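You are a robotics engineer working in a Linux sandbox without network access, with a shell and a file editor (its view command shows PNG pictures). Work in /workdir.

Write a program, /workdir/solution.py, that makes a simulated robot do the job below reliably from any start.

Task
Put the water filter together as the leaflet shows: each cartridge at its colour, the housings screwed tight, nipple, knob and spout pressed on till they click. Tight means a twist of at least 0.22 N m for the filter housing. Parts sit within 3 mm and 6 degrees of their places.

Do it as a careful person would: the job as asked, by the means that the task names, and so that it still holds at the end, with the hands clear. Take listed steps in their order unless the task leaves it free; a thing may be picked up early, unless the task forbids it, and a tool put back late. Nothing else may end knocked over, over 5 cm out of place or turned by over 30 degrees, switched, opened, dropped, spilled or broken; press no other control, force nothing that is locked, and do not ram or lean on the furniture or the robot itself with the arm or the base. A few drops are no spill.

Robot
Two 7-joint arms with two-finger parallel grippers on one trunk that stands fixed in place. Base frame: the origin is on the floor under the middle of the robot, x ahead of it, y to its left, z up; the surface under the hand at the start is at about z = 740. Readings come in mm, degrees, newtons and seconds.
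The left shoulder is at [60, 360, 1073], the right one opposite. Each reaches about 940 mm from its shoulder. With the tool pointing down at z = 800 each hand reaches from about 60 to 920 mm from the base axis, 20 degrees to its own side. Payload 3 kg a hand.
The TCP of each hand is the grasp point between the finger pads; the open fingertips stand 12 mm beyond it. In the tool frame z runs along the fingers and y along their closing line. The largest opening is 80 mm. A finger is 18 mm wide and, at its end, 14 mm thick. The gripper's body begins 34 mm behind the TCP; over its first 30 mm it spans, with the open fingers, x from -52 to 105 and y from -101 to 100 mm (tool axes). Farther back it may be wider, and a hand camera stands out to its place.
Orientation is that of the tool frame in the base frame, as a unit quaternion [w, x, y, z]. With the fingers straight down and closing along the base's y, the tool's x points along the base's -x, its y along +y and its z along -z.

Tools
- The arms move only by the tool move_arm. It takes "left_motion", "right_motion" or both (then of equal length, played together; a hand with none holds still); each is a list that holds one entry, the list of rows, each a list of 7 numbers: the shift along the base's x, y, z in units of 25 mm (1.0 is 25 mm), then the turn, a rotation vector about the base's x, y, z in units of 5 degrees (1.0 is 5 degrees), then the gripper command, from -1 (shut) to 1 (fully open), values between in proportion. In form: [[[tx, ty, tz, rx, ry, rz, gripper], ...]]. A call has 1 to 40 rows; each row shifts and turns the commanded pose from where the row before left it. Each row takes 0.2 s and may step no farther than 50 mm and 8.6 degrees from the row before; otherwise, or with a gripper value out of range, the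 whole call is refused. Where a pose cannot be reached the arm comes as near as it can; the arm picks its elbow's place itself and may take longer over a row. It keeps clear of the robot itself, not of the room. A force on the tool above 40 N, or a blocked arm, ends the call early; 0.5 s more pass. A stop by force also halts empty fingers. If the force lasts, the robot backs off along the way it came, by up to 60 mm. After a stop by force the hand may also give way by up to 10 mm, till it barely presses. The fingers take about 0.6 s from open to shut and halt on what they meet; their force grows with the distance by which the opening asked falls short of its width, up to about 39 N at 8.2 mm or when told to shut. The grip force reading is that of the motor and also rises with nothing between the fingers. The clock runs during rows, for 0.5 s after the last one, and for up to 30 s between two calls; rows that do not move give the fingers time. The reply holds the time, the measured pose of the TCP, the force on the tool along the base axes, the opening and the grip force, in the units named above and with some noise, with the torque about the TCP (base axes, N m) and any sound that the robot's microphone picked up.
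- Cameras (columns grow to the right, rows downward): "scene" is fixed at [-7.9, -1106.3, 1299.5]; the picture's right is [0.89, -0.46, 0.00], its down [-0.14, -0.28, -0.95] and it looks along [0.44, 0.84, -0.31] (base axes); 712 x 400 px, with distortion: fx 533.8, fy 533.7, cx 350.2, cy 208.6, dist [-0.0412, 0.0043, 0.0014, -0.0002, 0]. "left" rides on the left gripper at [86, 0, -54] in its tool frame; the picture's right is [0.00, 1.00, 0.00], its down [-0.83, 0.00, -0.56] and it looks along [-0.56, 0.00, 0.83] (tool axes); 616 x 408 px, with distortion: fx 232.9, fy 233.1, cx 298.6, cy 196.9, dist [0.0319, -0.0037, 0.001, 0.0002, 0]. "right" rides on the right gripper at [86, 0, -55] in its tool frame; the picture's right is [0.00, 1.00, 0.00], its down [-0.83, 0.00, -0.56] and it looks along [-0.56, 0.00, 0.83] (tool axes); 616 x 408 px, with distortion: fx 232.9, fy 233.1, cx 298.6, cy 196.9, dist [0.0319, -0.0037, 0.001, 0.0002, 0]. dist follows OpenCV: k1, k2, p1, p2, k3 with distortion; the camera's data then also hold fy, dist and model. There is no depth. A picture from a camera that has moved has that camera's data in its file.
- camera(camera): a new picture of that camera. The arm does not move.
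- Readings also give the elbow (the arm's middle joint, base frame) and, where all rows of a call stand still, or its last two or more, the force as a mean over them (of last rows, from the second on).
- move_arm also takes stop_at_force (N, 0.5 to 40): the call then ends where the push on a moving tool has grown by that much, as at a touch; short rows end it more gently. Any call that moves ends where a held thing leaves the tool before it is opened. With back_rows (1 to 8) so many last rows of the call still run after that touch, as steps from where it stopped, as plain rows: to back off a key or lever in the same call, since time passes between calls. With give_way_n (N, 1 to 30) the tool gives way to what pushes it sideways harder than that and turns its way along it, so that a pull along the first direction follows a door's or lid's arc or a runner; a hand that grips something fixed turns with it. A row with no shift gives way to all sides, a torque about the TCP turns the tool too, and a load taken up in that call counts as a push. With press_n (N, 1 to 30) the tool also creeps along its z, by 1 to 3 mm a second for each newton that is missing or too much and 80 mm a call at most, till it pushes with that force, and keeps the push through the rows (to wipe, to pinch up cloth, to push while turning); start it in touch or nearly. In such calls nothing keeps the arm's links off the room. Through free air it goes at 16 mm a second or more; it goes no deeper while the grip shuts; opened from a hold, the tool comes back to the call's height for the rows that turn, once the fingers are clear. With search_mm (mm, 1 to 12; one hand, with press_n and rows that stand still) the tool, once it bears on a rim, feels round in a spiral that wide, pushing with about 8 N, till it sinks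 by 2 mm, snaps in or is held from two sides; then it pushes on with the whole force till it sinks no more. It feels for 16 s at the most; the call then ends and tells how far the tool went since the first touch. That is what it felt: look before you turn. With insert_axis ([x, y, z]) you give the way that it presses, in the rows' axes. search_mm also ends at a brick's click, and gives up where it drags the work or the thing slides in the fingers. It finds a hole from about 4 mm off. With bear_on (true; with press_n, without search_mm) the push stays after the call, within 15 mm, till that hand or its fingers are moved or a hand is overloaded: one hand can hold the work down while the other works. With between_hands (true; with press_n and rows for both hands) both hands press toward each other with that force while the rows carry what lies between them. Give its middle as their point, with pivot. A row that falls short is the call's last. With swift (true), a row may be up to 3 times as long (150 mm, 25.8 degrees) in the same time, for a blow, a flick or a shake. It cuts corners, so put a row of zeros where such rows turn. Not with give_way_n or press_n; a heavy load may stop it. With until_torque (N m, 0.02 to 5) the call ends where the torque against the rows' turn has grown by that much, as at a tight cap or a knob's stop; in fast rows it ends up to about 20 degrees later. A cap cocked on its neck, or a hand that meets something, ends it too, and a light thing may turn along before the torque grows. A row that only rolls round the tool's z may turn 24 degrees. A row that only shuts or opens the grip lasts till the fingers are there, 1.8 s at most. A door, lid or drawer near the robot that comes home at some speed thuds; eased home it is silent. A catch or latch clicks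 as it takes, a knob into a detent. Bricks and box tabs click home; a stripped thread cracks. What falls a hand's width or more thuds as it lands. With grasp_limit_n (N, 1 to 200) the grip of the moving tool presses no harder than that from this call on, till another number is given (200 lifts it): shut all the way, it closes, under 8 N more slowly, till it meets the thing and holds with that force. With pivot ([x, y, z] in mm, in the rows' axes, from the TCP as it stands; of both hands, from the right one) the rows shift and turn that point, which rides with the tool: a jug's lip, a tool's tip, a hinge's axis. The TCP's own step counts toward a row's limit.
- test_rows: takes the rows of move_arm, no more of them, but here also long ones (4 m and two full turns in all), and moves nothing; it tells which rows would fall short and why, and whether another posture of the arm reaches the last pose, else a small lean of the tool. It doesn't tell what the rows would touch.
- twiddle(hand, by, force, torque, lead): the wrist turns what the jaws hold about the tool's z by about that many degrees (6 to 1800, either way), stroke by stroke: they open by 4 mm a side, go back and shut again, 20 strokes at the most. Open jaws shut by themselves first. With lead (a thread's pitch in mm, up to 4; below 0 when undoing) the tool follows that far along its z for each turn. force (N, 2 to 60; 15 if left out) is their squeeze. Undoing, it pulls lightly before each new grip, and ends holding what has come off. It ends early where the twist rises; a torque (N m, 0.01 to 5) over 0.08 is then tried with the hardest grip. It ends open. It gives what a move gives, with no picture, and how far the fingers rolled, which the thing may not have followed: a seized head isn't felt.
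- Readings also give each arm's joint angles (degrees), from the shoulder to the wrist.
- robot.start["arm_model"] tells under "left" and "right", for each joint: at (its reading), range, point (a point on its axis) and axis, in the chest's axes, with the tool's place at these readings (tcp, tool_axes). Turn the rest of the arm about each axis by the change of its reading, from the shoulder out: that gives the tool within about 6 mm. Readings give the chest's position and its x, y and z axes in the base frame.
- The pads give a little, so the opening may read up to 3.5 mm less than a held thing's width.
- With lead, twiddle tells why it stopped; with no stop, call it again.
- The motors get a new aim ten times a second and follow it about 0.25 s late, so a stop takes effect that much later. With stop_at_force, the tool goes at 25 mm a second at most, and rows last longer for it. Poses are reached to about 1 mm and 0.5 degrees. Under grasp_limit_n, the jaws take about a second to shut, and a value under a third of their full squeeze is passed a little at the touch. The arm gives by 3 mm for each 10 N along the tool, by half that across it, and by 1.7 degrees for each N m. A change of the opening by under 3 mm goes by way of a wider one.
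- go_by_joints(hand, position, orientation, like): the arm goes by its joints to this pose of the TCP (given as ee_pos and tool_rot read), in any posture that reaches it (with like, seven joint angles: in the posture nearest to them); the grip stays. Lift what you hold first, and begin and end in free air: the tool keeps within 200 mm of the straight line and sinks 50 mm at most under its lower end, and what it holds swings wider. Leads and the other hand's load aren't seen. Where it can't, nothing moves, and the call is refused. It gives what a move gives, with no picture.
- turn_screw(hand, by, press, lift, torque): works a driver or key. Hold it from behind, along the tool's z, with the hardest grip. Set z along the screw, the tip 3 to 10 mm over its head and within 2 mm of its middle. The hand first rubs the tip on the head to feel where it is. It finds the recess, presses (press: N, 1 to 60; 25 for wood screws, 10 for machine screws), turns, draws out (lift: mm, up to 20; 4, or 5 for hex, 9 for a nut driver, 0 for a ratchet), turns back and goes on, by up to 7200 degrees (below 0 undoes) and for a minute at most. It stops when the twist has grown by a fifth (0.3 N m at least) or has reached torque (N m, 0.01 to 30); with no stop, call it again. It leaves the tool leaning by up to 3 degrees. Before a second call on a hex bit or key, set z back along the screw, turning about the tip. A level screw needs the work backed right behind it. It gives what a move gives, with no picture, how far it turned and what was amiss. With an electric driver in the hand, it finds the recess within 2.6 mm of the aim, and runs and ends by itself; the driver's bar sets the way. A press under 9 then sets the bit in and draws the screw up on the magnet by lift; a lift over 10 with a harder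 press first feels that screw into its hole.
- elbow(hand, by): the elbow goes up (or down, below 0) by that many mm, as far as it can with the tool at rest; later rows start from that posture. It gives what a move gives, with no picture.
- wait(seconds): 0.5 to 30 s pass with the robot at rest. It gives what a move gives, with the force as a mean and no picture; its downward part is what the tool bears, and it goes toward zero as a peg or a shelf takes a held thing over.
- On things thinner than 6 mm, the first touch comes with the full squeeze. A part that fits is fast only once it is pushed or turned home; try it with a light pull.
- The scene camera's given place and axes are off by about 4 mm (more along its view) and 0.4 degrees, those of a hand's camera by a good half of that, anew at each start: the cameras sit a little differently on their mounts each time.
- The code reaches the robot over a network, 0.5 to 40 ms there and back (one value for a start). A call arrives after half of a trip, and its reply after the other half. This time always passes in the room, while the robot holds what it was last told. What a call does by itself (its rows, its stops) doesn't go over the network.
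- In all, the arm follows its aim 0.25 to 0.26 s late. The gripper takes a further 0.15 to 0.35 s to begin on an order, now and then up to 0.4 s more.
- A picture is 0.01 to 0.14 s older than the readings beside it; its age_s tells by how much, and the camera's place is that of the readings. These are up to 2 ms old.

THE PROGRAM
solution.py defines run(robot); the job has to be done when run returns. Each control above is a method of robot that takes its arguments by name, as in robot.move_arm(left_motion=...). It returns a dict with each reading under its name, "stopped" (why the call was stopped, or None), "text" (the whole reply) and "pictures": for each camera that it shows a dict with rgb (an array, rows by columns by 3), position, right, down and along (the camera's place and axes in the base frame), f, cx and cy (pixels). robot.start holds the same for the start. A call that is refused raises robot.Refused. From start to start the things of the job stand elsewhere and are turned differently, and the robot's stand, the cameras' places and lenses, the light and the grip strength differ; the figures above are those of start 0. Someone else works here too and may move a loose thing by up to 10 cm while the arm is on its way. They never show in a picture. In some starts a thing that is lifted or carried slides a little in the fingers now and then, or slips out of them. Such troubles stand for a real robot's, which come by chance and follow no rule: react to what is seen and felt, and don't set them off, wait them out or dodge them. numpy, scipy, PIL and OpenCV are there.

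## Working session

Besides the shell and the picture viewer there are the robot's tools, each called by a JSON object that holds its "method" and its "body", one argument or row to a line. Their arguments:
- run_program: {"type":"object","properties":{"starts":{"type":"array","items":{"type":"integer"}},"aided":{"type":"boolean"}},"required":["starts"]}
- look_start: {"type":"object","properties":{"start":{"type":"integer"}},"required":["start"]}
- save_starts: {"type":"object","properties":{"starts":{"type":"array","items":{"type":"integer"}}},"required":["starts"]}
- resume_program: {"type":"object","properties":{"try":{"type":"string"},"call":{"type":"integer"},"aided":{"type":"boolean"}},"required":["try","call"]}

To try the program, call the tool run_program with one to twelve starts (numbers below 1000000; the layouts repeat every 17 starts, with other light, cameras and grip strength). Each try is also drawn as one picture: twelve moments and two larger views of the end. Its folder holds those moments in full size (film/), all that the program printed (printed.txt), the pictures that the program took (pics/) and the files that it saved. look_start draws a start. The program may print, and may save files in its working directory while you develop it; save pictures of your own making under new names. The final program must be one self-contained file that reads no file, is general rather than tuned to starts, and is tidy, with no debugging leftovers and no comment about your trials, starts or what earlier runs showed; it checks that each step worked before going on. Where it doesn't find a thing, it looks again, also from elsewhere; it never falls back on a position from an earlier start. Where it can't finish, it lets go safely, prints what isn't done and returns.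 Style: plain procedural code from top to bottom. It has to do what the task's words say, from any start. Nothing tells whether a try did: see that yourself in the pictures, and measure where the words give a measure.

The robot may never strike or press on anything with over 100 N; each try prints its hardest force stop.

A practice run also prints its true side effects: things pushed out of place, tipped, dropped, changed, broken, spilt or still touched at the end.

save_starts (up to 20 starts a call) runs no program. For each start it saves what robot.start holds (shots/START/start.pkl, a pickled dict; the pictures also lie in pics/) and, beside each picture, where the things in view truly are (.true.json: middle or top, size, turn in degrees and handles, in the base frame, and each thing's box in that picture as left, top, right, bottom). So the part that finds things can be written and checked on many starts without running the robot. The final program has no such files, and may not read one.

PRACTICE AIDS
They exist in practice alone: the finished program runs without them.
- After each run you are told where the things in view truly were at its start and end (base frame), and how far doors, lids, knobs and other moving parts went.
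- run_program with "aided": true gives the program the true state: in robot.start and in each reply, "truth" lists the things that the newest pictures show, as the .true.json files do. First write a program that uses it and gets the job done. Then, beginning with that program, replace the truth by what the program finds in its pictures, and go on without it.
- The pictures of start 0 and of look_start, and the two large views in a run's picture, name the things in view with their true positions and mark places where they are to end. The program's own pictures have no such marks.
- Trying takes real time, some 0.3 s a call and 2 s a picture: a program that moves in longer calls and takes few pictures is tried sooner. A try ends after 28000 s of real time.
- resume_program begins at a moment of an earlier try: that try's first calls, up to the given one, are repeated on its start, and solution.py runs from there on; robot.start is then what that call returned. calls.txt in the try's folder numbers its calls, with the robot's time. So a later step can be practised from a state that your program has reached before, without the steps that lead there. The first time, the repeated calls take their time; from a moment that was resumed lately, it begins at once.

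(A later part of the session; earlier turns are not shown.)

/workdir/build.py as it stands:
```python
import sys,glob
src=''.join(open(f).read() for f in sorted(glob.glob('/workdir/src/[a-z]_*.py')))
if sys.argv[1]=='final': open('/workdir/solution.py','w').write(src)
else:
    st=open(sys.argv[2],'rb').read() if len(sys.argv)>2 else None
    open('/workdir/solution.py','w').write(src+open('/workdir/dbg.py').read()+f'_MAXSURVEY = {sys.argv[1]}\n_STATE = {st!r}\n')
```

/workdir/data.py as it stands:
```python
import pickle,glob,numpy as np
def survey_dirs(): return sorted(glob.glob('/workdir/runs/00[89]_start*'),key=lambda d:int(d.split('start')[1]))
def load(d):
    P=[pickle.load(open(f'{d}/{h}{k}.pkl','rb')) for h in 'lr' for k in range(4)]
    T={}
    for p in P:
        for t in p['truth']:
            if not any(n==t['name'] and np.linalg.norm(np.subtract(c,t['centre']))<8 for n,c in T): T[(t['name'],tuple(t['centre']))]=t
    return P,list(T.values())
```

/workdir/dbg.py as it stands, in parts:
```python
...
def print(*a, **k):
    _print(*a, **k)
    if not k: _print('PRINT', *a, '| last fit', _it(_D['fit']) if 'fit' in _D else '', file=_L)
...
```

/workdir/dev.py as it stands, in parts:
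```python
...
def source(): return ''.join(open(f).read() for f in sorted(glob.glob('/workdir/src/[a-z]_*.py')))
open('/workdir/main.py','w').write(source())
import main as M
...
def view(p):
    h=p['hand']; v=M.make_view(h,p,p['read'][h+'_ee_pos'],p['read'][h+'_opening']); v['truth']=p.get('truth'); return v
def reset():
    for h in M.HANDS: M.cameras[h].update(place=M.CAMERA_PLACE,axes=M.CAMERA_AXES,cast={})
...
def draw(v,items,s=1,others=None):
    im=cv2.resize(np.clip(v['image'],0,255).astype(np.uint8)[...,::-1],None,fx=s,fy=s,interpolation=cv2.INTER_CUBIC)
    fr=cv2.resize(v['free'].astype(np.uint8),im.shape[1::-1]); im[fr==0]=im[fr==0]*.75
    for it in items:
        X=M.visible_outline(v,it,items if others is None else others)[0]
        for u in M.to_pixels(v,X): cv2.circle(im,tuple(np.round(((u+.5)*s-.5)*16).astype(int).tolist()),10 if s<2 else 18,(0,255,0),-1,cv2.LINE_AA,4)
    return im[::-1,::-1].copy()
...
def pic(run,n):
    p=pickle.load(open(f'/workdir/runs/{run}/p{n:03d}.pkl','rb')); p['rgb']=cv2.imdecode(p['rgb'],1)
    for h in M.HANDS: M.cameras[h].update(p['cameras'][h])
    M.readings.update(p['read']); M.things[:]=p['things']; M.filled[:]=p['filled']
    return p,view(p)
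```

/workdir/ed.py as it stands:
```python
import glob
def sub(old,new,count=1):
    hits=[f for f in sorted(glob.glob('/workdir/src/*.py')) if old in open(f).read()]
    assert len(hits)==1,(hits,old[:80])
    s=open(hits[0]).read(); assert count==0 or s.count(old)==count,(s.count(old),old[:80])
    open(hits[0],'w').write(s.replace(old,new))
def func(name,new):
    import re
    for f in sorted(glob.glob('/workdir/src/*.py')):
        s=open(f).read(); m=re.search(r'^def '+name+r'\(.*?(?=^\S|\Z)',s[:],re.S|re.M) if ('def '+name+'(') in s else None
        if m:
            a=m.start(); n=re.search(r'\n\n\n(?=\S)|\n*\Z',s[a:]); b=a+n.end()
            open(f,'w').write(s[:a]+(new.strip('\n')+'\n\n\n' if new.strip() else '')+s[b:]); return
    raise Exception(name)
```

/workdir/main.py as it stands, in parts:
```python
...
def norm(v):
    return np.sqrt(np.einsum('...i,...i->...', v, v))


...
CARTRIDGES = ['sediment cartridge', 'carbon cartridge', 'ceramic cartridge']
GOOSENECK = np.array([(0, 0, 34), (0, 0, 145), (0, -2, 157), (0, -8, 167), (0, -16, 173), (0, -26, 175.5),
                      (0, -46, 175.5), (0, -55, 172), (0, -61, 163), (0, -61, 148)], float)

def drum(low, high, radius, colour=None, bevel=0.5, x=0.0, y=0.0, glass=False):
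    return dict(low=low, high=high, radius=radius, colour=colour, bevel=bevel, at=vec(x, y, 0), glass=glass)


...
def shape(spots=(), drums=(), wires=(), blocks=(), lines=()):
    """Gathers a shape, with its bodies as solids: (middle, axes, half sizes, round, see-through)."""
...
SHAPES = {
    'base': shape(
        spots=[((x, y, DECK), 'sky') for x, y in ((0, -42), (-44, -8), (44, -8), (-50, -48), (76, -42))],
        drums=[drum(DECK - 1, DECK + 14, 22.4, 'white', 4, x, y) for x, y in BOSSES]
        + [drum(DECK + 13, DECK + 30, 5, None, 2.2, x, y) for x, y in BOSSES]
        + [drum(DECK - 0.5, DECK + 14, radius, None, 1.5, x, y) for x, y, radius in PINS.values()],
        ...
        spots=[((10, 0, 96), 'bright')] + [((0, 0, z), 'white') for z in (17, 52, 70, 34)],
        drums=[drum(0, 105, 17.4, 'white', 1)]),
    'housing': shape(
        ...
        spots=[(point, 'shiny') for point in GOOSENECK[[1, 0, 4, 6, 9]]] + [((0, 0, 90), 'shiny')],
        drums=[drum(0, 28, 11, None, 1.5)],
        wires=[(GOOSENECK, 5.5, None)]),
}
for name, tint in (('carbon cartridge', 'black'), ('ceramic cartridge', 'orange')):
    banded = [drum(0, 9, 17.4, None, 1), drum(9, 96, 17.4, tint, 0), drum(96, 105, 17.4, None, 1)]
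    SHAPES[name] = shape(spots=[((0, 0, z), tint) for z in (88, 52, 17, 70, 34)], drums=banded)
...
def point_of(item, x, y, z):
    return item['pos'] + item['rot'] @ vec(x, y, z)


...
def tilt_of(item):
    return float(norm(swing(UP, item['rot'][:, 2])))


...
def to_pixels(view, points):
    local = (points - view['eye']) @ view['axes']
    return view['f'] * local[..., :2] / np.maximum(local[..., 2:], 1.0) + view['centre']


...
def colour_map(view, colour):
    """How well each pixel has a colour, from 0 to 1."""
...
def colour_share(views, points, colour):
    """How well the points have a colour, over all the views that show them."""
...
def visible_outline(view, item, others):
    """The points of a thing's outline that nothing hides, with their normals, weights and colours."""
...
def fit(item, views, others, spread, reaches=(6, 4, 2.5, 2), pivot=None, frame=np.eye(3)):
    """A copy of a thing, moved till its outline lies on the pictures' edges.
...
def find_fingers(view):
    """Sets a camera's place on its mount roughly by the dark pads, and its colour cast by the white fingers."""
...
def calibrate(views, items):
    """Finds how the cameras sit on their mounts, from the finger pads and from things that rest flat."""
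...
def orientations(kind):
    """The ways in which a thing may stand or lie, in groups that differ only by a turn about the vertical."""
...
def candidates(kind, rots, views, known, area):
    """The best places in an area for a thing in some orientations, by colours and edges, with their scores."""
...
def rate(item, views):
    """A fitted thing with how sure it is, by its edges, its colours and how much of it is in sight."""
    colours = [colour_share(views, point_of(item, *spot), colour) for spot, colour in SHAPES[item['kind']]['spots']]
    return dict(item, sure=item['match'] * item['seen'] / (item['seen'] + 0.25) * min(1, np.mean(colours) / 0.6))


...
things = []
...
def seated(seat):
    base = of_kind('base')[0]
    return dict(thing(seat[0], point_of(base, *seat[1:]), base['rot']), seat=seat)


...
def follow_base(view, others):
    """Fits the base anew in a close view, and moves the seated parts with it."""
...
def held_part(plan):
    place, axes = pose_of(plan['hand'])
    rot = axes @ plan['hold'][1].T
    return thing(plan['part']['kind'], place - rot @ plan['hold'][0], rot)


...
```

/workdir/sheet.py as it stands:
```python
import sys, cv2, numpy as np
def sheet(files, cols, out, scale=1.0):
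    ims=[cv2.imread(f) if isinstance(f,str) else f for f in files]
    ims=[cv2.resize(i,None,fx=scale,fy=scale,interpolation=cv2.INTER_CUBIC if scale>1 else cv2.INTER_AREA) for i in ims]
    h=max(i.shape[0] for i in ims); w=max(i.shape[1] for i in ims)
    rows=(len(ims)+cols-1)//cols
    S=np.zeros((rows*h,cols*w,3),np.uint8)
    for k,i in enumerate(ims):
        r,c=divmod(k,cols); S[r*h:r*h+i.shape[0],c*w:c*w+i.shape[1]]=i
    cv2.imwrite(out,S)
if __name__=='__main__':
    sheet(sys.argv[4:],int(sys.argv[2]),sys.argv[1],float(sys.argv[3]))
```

View /workdir/v/x.png

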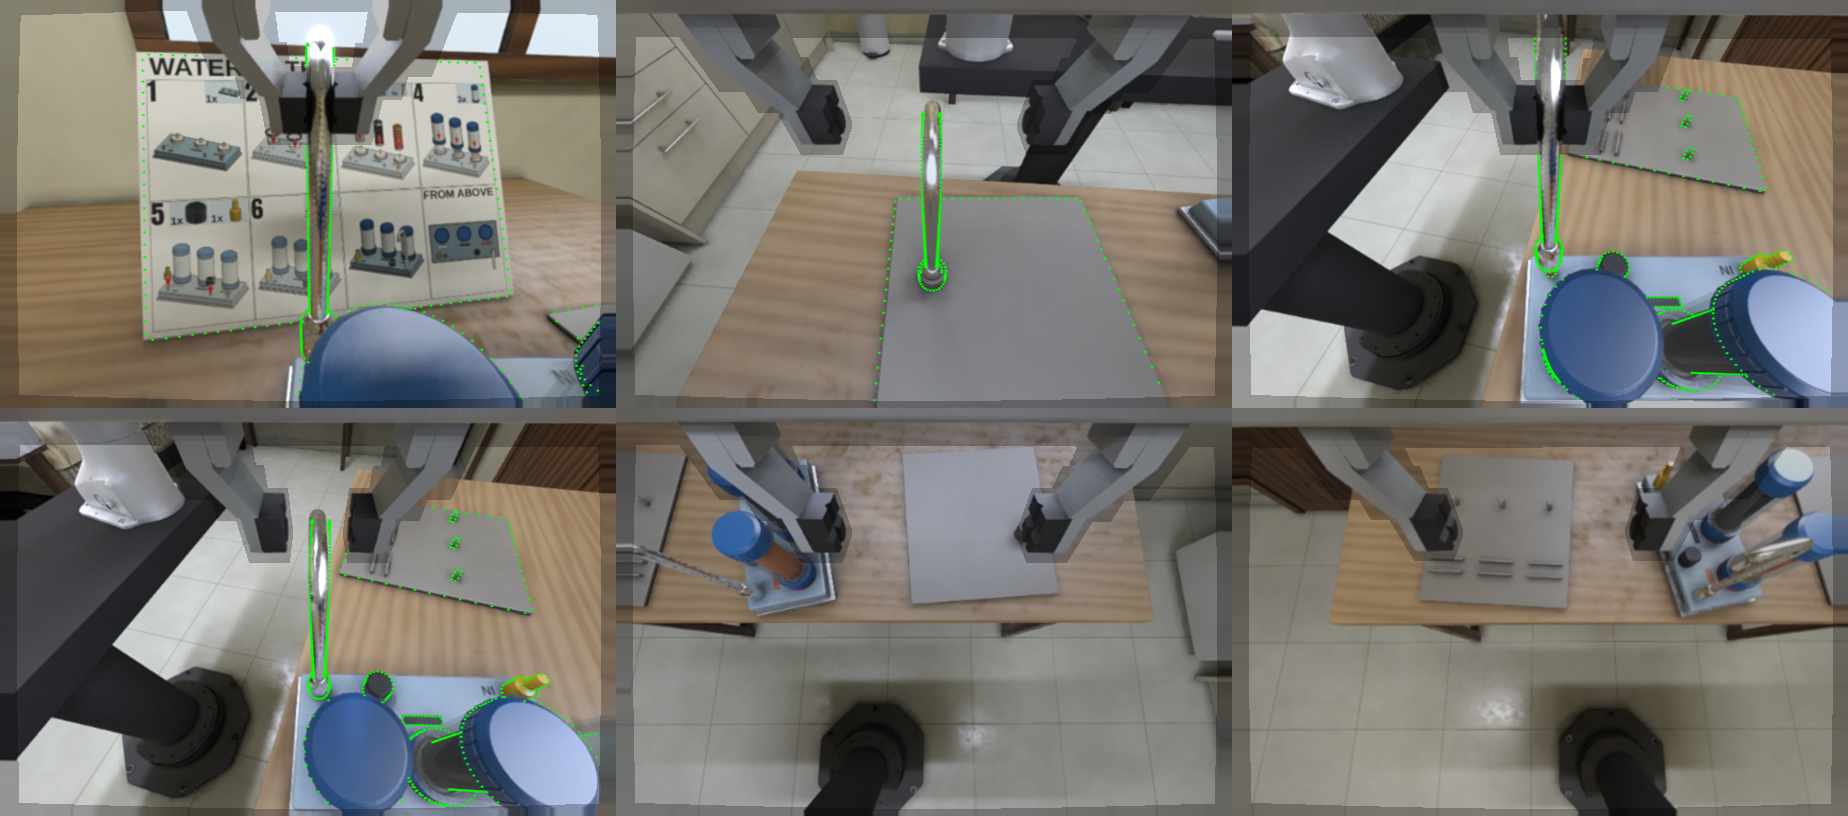

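```bash
cd /workdir; export OMP_NUM_THREADS=1; grep -E "pic|CARRY" runs/014_start10/log.txt | sed -n 21,34p | cut -c1-60 | tr '\n' ' '; cat >> dev.py <<'E'
def zoom(v,it,s=2,m=14,others=None):
    im=draw(v,[it],s,M.things if others is None else others)[::-1,::-1]
    U=M.to_pixels(v,M.visible_outline(v,it,[])[0]); lo=np.maximum(U.min(0)-m,0).astype(int)*s; hi=(U.max(0)+m).astype(int)*s
    return im[lo[1]:hi[1],lo[0]:hi[0]][::-1,::-1].copy()
def strip(ims,out='v/x.png'):
    h=max(i.shape[0] for i in ims); cv2.imwrite(out,np.hstack([cv2.copyMakeBorder(i,0,h-i.shape[0],0,4,0) for i in ims]))
E
python3 - <<'E'
from dev import *
ims=[]
for n in (20,23,26):
    p,v=pic('014_start10',n); ims.append(zoom(v,M.seated(p['plan']['goal']['seat']),4))
p,v=pic('014_start10',48); sp=M.seated(p['plan']['goal']['seat']); th=list(M.things)
for n in (50,55,63):
    p,v=pic('014_start10',n); ims.append(zoom(v,sp,3,others=th)); ims[-1]=np.rot90(ims[-1]).copy()
strip(ims)
E
```

```text
CARRY #82 real208 ceramic cartridge left c0.0 h86 [749 409 8   #84 pic 18 left   #92 pic 19 left   #102 pic 20 left CARRY #102 real247 carbon cartridge left c0.0 h86 [681 435 8   #104 pic 21 left   #111 pic 22 left   #119 pic 23 left CARRY #119 real319 sediment cartridge left c0.2 h86 [757 239   #121 pic 24 left   #133 pic 25 left   #143 pic 26 left CARRY #143 real362 housing right c1.1 h117 [811 -305 865] le   #146 pic 27 right 
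```

View /workdir/v/x.png

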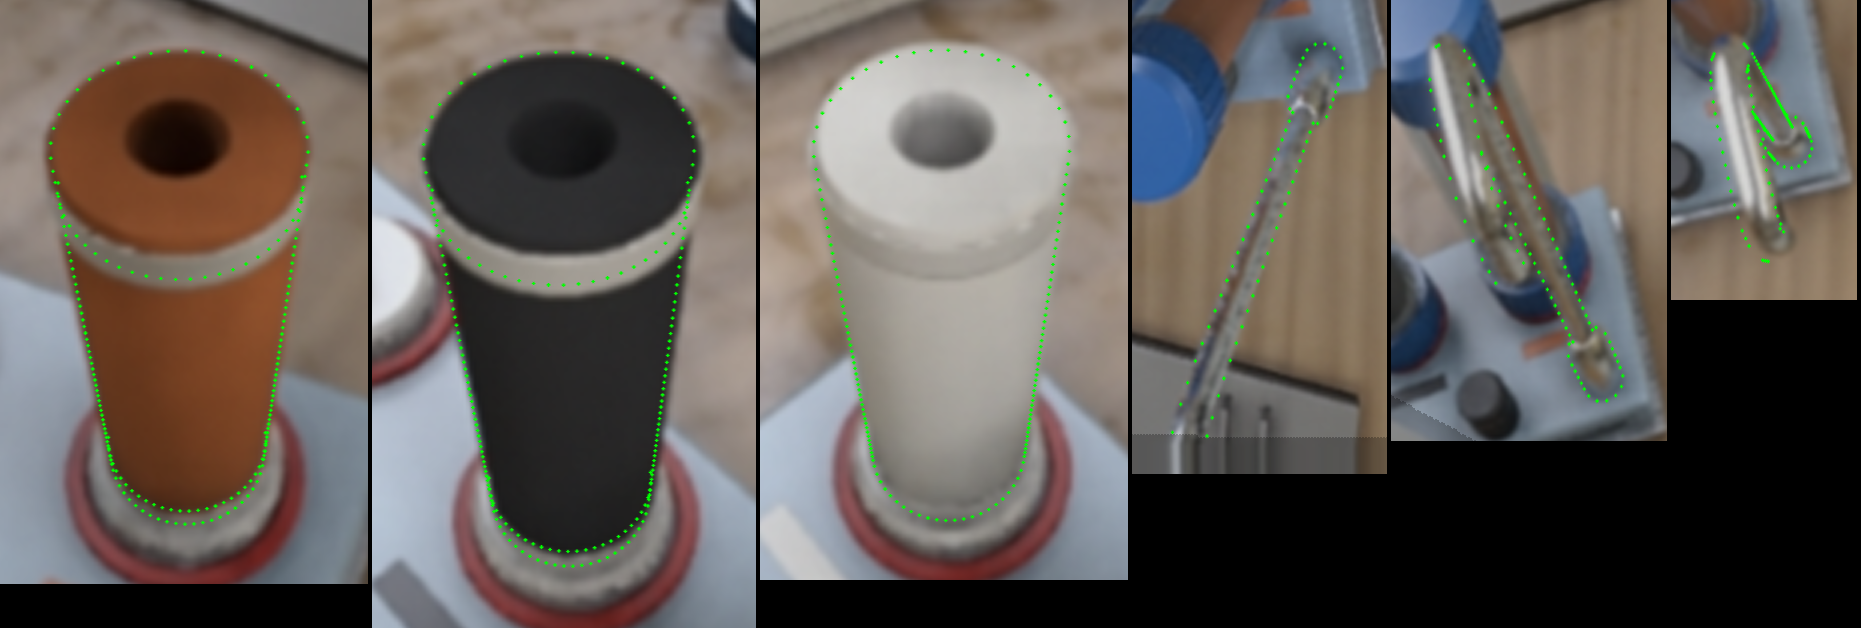

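```bash
cd /workdir; export OMP_NUM_THREADS=1; cat > t13.py <<'E'
from dev import *
import re,copy
def pics(run,word):
    out=[]
    L=open(f'runs/{run}/log.txt').read().split('\n')
    for i,l in enumerate(L):
        m=re.match(r'  #\d+ pic (\d+)',l)
        if m:
            if re.match(' close '+word,L[i+1]): out.append((int(m[1]),'close'))
            elif L[i+1].startswith(' base') and re.match(' onseat '+word,L[i+2]): out.append((int(m[1]),'seat'))
    return out
def prep(v):
    for c in ('black','orange','white'): M.colour_map(v,c)
    v['edges']=None; v['measures']=None; return v
cases=[]
if sys.argv[1]=='c':
    for run in ('014_start6','014_start10'):
        for n,w in pics(run,'(cer|car|sed)'):
            p,v=pic(run,n)
            if w=='seat': M.follow_base(v,[]); it=M.seated(p['plan']['goal']['seat']); sp=(1,1,.2,.1,.1,1)
            else: it=p['plan']['loose']; sp=(15,15,.2,.05,.05,1)
            cases.append((it,[prep(v)],[],sp))
    for d in survey_dirs():
        s=int(d.split('start')[1])
        if s in (2,8,9):
            K=pickle.load(open(f'v/known{s}.pkl','rb')); reset(); P,T=load(d); V=[view(p) for p in P]
            for h in M.HANDS: M.find_fingers([v for v in V if v['hand']==h][0])
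            M.calibrate(V,[]); V=[prep(v) for v in V]
            cases+=[(k,V,[],M.RESTING) for k in K if k['kind'] in M.CARTRIDGES and M.tilt_of(k)>80]
    print([t['size'] for t in T if 'cart' in t['name']])
    x=dict(rb=18,lb=9,r=17.2,H=105,bev=.6); st=dict(rb=.3,lb=1,r=.3,H=1,bev=.5)
    def build(x):
        for name,tint in zip(M.CARTRIDGES,('white','black','orange')):
            e='white' if tint=='white' else None
            M.SHAPES[name]=M.shape(drums=[M.drum(0,x['lb'],x['rb'],e,x['bev']),M.drum(x['lb'],x['H']-x['lb'],x['r'],tint,0),M.drum(x['H']-x['lb'],x['H'],x['rb'],e,x['bev'])])
else:
    p,v=pic('014_start10',48); sp=M.seated(p['plan']['goal']['seat']); th=[t for t in M.things if t['kind']=='housing']; V=[prep(v)]
    for n in range(49,73): 
        p,v=pic('014_start10',n)
        if M.visible_outline(v,sp,th)[4]>.6: V.append(prep(v))
    cases.append((sp,V,th,(1,1,.05,.5,.5,5)))
    for d in survey_dirs():
        s=int(d.split('start')[1])
        if s in (2,10,11,15):
            K=pickle.load(open(f'v/known{s}.pkl','rb')); reset(); P,T=load(d); V=[view(p) for p in P]
            for h in M.HANDS: M.find_fingers([v for v in V if v['hand']==h][0])
            M.calibrate(V,[]); M.calibrate(V,[k for k in K if k['kind'] in('base','board','ring','nipple')]); V=[prep(v) for v in V]
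            cases+=[(dict(k,pos=k['pos']*[1,1,0]+[0,0,748]),[v for v in V if M.visible_outline(v,k,[])[4]>.5],[t for t in K if t['kind']=='socket'],(3,3,.5,2,2,5)) for k in K if k['kind']=='spout']
    print([t for t in T if 'spout' in t['name']],[len(c[1]) for c in cases])
    x=dict(rs=9,hs=28,r=5.5,top=175.5,R1=27,R2=18,out=61,end=148); st=dict(rs=.6,hs=2,r=.3,top=1,R1=3,R2=3,out=1,end=3)
    def build(x):
        a=np.radians([0,22.5,45,67.5,90])
        G=[(0,0,x['hs']+3)]+[(0,-x['R1']*(1-np.cos(t)),x['top']-x['R1']*(1-np.sin(t))) for t in a]+[(0,-x['out']+x['R2']*(1-np.sin(t)),x['top']-x['R2']*(1-np.cos(t))) for t in a]+[(0,-x['out'],min(x['end'],x['top']-x['R2']-.5))]
        M.SHAPES['spout']=M.shape(drums=[M.drum(0,x['hs'],x['rs'],None,1)],wires=[(np.array(G),x['r'],None)])
def score(x):
    build(x); return np.mean([M.fit(i,V,o,s,(2.5,2))['match'] for i,V,o,s in cases])
build(x); cases=[(M.fit(i,V,o,s),V,o,s) for i,V,o,s in cases]
best=score(x); print(len(cases),best)
for f in (1,1,.5,.5):
    for k in x:
        for d in (1,-1):
            while True:
                y=dict(x); y[k]=round(y[k]+d*f*st[k],2)
                if y[k]<0 or y.get('R1',0)+y.get('R2',0)>=y.get('out',1): break
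                s=score(y)
                if s>best: best,x=s,y
                else: break
    print(round(best,3),x,flush=True)
E
timeout 550 python3 t13.py c > /tmp/a.txt 2>&1 & timeout 550 python3 t13.py s > /tmp/b.txt 2>&1; wait; cat /tmp/a.txt /tmp/b.txt
```

```text
[[34.0, 36.0, 105.0], [34.0, 36.0, 105.0], [34.0, 36.0, 105.0]]
18 0.7126748708817529
0.754 {'rb': 17.7, 'lb': 9, 'r': 17.8, 'H': 105, 'bev': 0.6}
0.767 {'rb': 18.0, 'lb': 9, 'r': 17.8, 'H': 104, 'bev': 0.6}
0.769 {'rb': 18.0, 'lb': 9, 'r': 17.95, 'H': 104, 'bev': 0.6}
0.771 {'rb': 18.15, 'lb': 9, 'r': 17.95, 'H': 104, 'bev': 0.6}
[{'name': 'swivel spout', 'centre': [649.0, -353.0, 838.0], 'size': [22.0, 78.0, 182.0], 'yaw': -89.0, 'tilt': 1, 'foot_top_z': [747.0, 930.0]}] [6, 4, 4, 4, 4]
5 0.7251813946570607
0.771 {'rs': 11.4, 'hs': 28, 'r': 5.5, 'top': 175.5, 'R1': 27, 'R2': 12, 'out': 60, 'end': 148}
0.776 {'rs': 11.4, 'hs': 28, 'r': 5.5, 'top': 175.5, 'R1': 24, 'R2': 12, 'out': 60, 'end': 148}
0.78 {'rs': 11.1, 'hs': 29.0, 'r': 5.5, 'top': 175.5, 'R1': 24, 'R2': 12, 'out': 59.5, 'end': 148}
0.783 {'rs': 11.1, 'hs': 30.0, 'r': 5.35, 'top': 175.5, 'R1': 24, 'R2': 12, 'out': 59.5, 'end': 148}
```

```bash
cd /workdir; export OMP_NUM_THREADS=1; python3 - <<'E'
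from ed import *
sub("""GOOSENECK = np.array([(0, 0, 34), (0, 0, 145), (0, -2, 157), (0, -8, 167), (0, -16, 173), (0, -26, 175.5),
                      (0, -46, 175.5), (0, -55, 172), (0, -61, 163), (0, -61, 148)], float)""",
"""GOOSENECK = np.array([(0, 0, 33), (0, 0, 150), (0, -2, 160), (0, -7, 168), (0, -15, 173.5), (0, -25, 175.5),
                      (0, -48, 175.5), (0, -56, 172), (0, -60, 163), (0, -60, 148)], float)""")
sub("drum(0, 28, 11, None, 1.5)","drum(0, 29.5, 11, None, 1)")
sub("(GOOSENECK, 5.5, None)","(GOOSENECK, 5.45, None)")
sub("drums=[drum(0, 105, 17.4, 'white', 1)]","drums=[drum(0, 104.5, 18, 'white', 0.6)]")
sub("banded = [drum(0, 9, 17.4, None, 1), drum(9, 96, 17.4, tint, 0), drum(96, 105, 17.4, None, 1)]","banded = [drum(0, 9, 18), drum(9, 95.5, 17.9, tint, 0), drum(95.5, 104.5, 18)]")
E
python3 - <<'E'
from dev import *
ims=[]
p,v=pic('014_start10',39); ims.append(zoom(v,M.fit(p['plan']['loose'],[v],[],M.RESTING),4,others=[]))
p,v=pic('014_start10',40); ims.append(zoom(v,M.held_part(p['plan']),4))
p,v=pic('014_start10',41); ims.append(zoom(v,M.seated(p['plan']['goal']['seat']),4))
p,v=pic('014_start10',44); ims.append(zoom(v,M.held_part(p['plan']),4))
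p,v=pic('014_start10',10); ims.append(zoom(v,M.held_part(p['plan']),4))
strip(ims)
p,v=pic('014_start10',48); B=M.things[0]; S=[t for t in M.things if 'seat' in t]
for a in (49,57,65):
    V=[pic('014_start10',n)[1] for n in range(a,a+8)]
    print([round(float(M.colour_share(V,M.point_of(B,*s),c)),2) for s,c in M.SHAPES['base']['spots']], [(round(f['match'],2),round(f['seen'],2),round(f['sure'],2)) for o in ([],S) for f in [M.rate(M.fit(B,V,o,M.RESTING),V)]])
    pos,rot,sc=(np.concatenate(c) for c in zip(*M.candidates('base',M.orientations('base')[0],V,[],M.WORK_AREA)))
    ok=(M.norm(pos-B['pos'])<8)&(rot[:,:,0]@B['rot'][:,0]>.99); print(sc.max(),sc[ok].max() if ok.any() else None,sc[~ok].max())
E
```

```text
[0.59, 0.81, 0.68, 0.59, 0.68] [(0.33, np.float64(3.05), np.float64(0.31)), (0.71, np.float64(0.91), np.float64(0.56))]
0.2919007864684168 0.2919007864684168 0.2634049867468186
[0.81, 0.6, 0.65, 0.78, 0.65] [(0.37, np.float64(5.82), np.float64(0.35)), (0.75, np.float64(1.65), np.float64(0.65))]
0.36658943159279894 0.36658943159279894 0.30762875602285455
[0.68, 0.81, 0.68, 0.44, 0.68] [(0.33, np.float64(3.03), np.float64(0.3)), (0.74, np.float64(0.88), np.float64(0.58))]
0.3046607562327119 0.3046607562327119 0.28612578944149053
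```

View /workdir/v/x.png

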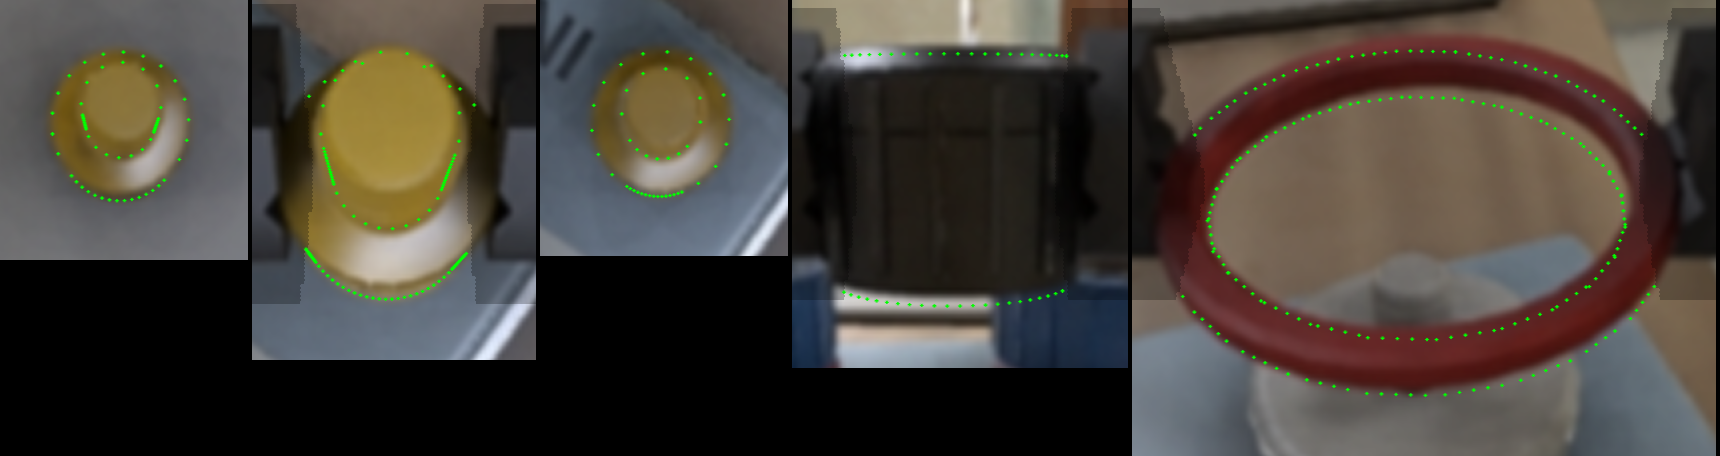

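```bash
cd /workdir; export OMP_NUM_THREADS=1; python3 - <<'E'
s=open('dev.py').read()
s=s.replace("open('/workdir/main.py','w').write(source())","import os\nwith open(f'/workdir/main{os.getpid()}.tmp','w') as _o: _o.write(source())\nos.replace(f'/workdir/main{os.getpid()}.tmp','/workdir/main.py')")
open('dev.py','w').write(s)
from ed import *
sub("(np.maximum(30 - bend, 0) / 9) ** 2","(np.maximum(24 - bend, 0) / 8) ** 2")
E
python3 build.py 6; grep -c "raise_elbow" solution.py; tail -2 /tmp/load.txt; python3 t10.py 1,3 > /tmp/a.txt 2>&1 & python3 t10.py 9,12 > /tmp/b.txt 2>&1; wait; cat /tmp/a.txt /tmp/b.txt
```

```text
2
17:26:57 Mem: 3984 258 3812 13 75 3726 0.01 0.16 0.19 2/125 3282
17:27:17 Mem: 3984 259 3812 13 74 3725 0.01 0.14 0.19 2/125 3288
1: base [660.  45.] 0 riL4 riL6 riL6 ceL0 seL0 
   carbon  l c16.4 17s t90 h86 [794, 559, 757] lean15 yaw74 -> [590, 195, 826] lean75 yaw80 t0  caL0 hoR1 hoR1 
   housing r c27.3 53s t90 h11 [838, -107, 768] lean20 yaw64 -> [718, -158, 776] lean10 yaw-45 t90  
   housing r c15.8 15s t90 h117 [793, -233, 776] lean15 yaw135 -> [590, 195, 857] lean75 yaw150 t0  hoL1 
   nipple l c8.7 2s t0 h17 [627, -113, 765] lean30 yaw-134 -> [555, 0, 789] lean30 yaw-162 t0 seat 
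   knob l c21.9 28s t90 h17 [540, -124, 760] lean18 yaw-179 -> [601, -150, 770] lean55 yaw-180 t20  
   knob r c7.7 2s t0 h15 [605, -150, 763] lean15 yaw86 -> [705, 0, 787] lean15 yaw98 t0 seat 
   spout r c10.2 2s t1 h151 [646, -304, 899] lean15 yaw82 -> [768, 0, 923] lean15 yaw180 t0 seat  136s
3: base [508. 113.] 170 riR5 
   ring l c7.6 0s t0 h10 [464, 468, 767] lean0 yaw-83 -> [504, 89, 783] lean0 yaw-54 t0 seat 
   ring l c10.9 0s t0 h13 [467, 379, 769] lean0 yaw-55 -> [418, 104, 785] lean0 yaw-54 t0 seat caL0 seL0 ceL0 hoR1 hoR1 
   housing r c16.8 20s t90 h117 [795, -513, 768] lean18 yaw136 -> [560, -195, 865] lean75 yaw150 t0  hoL1 
   nipple l c8.5 2s t0 h17 [471, -178, 765] lean30 yaw-15 -> [619, 139, 789] lean30 yaw6 t0 seat 
   knob l c7.9 2s t0 h15 [519, -296, 763] lean15 yaw-85 -> [472, 166, 787] lean15 yaw-114 t0 seat spR1  46s
9: base [476. -63.] 100 riR4 riR7 
   ring l c9.8 0s t0 h10 [444, 359, 767] lean0 yaw-89 -> [466, -153, 783] lean0 yaw-86 t0 seat seL0 ceL0 
   carbon  l c14.1 20s t90 h86 [647, 500, 757] lean15 yaw-89 -> [620, 165, 834] lean75 yaw-80 t0  caR0 hoR1 hoR1 hoR1 
   nipple r c8.7 2s t0 h17 [466, -275, 765] lean30 yaw-64 -> [538, -159, 789] lean30 yaw-66 t0 seat 
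   knob l c11.4 2s t0 h17 [439, -384, 765] lean45 yaw-199 -> [514, -10, 789] lean45 yaw44 t0 seat 
   spout r c5.8 2s t2 h151 [519, -444, 901] lean15 yaw184 -> [502, 51, 923] lean15 yaw10 t0 seat  48s
12: base [573.  69.] -4 riL5 riL6 riR7 ceL0 caL0 
   sedimen l c38.7 43s t110 h86 [645, 207, 762] lean5 yaw-92 -> [560, -176, 766] lean15 yaw-90 t90  
   sedimen l c17.7 20s t90 h52 [560, -210, 766] lean15 yaw-90 -> [590, -180, 800] lean75 yaw-160 t0  seL0 hoR1 hoR1 hoR1 
   nipple l c8.8 2s t0 h19 [536, -75, 759] lean30 yaw-134 -> [464, 31, 791] lean30 yaw-170 t0 seat 
   knob r c8.5 2s t21 h17 [446, -178, 762] lean16 yaw214 -> [615, 20, 789] lean15 yaw100 t0 seat 
   spout r c8.5 2s t1 h151 [542, -342, 899] lean1 yaw80 -> [678, 17, 923] lean0 yaw176 t0 seat  91s
```

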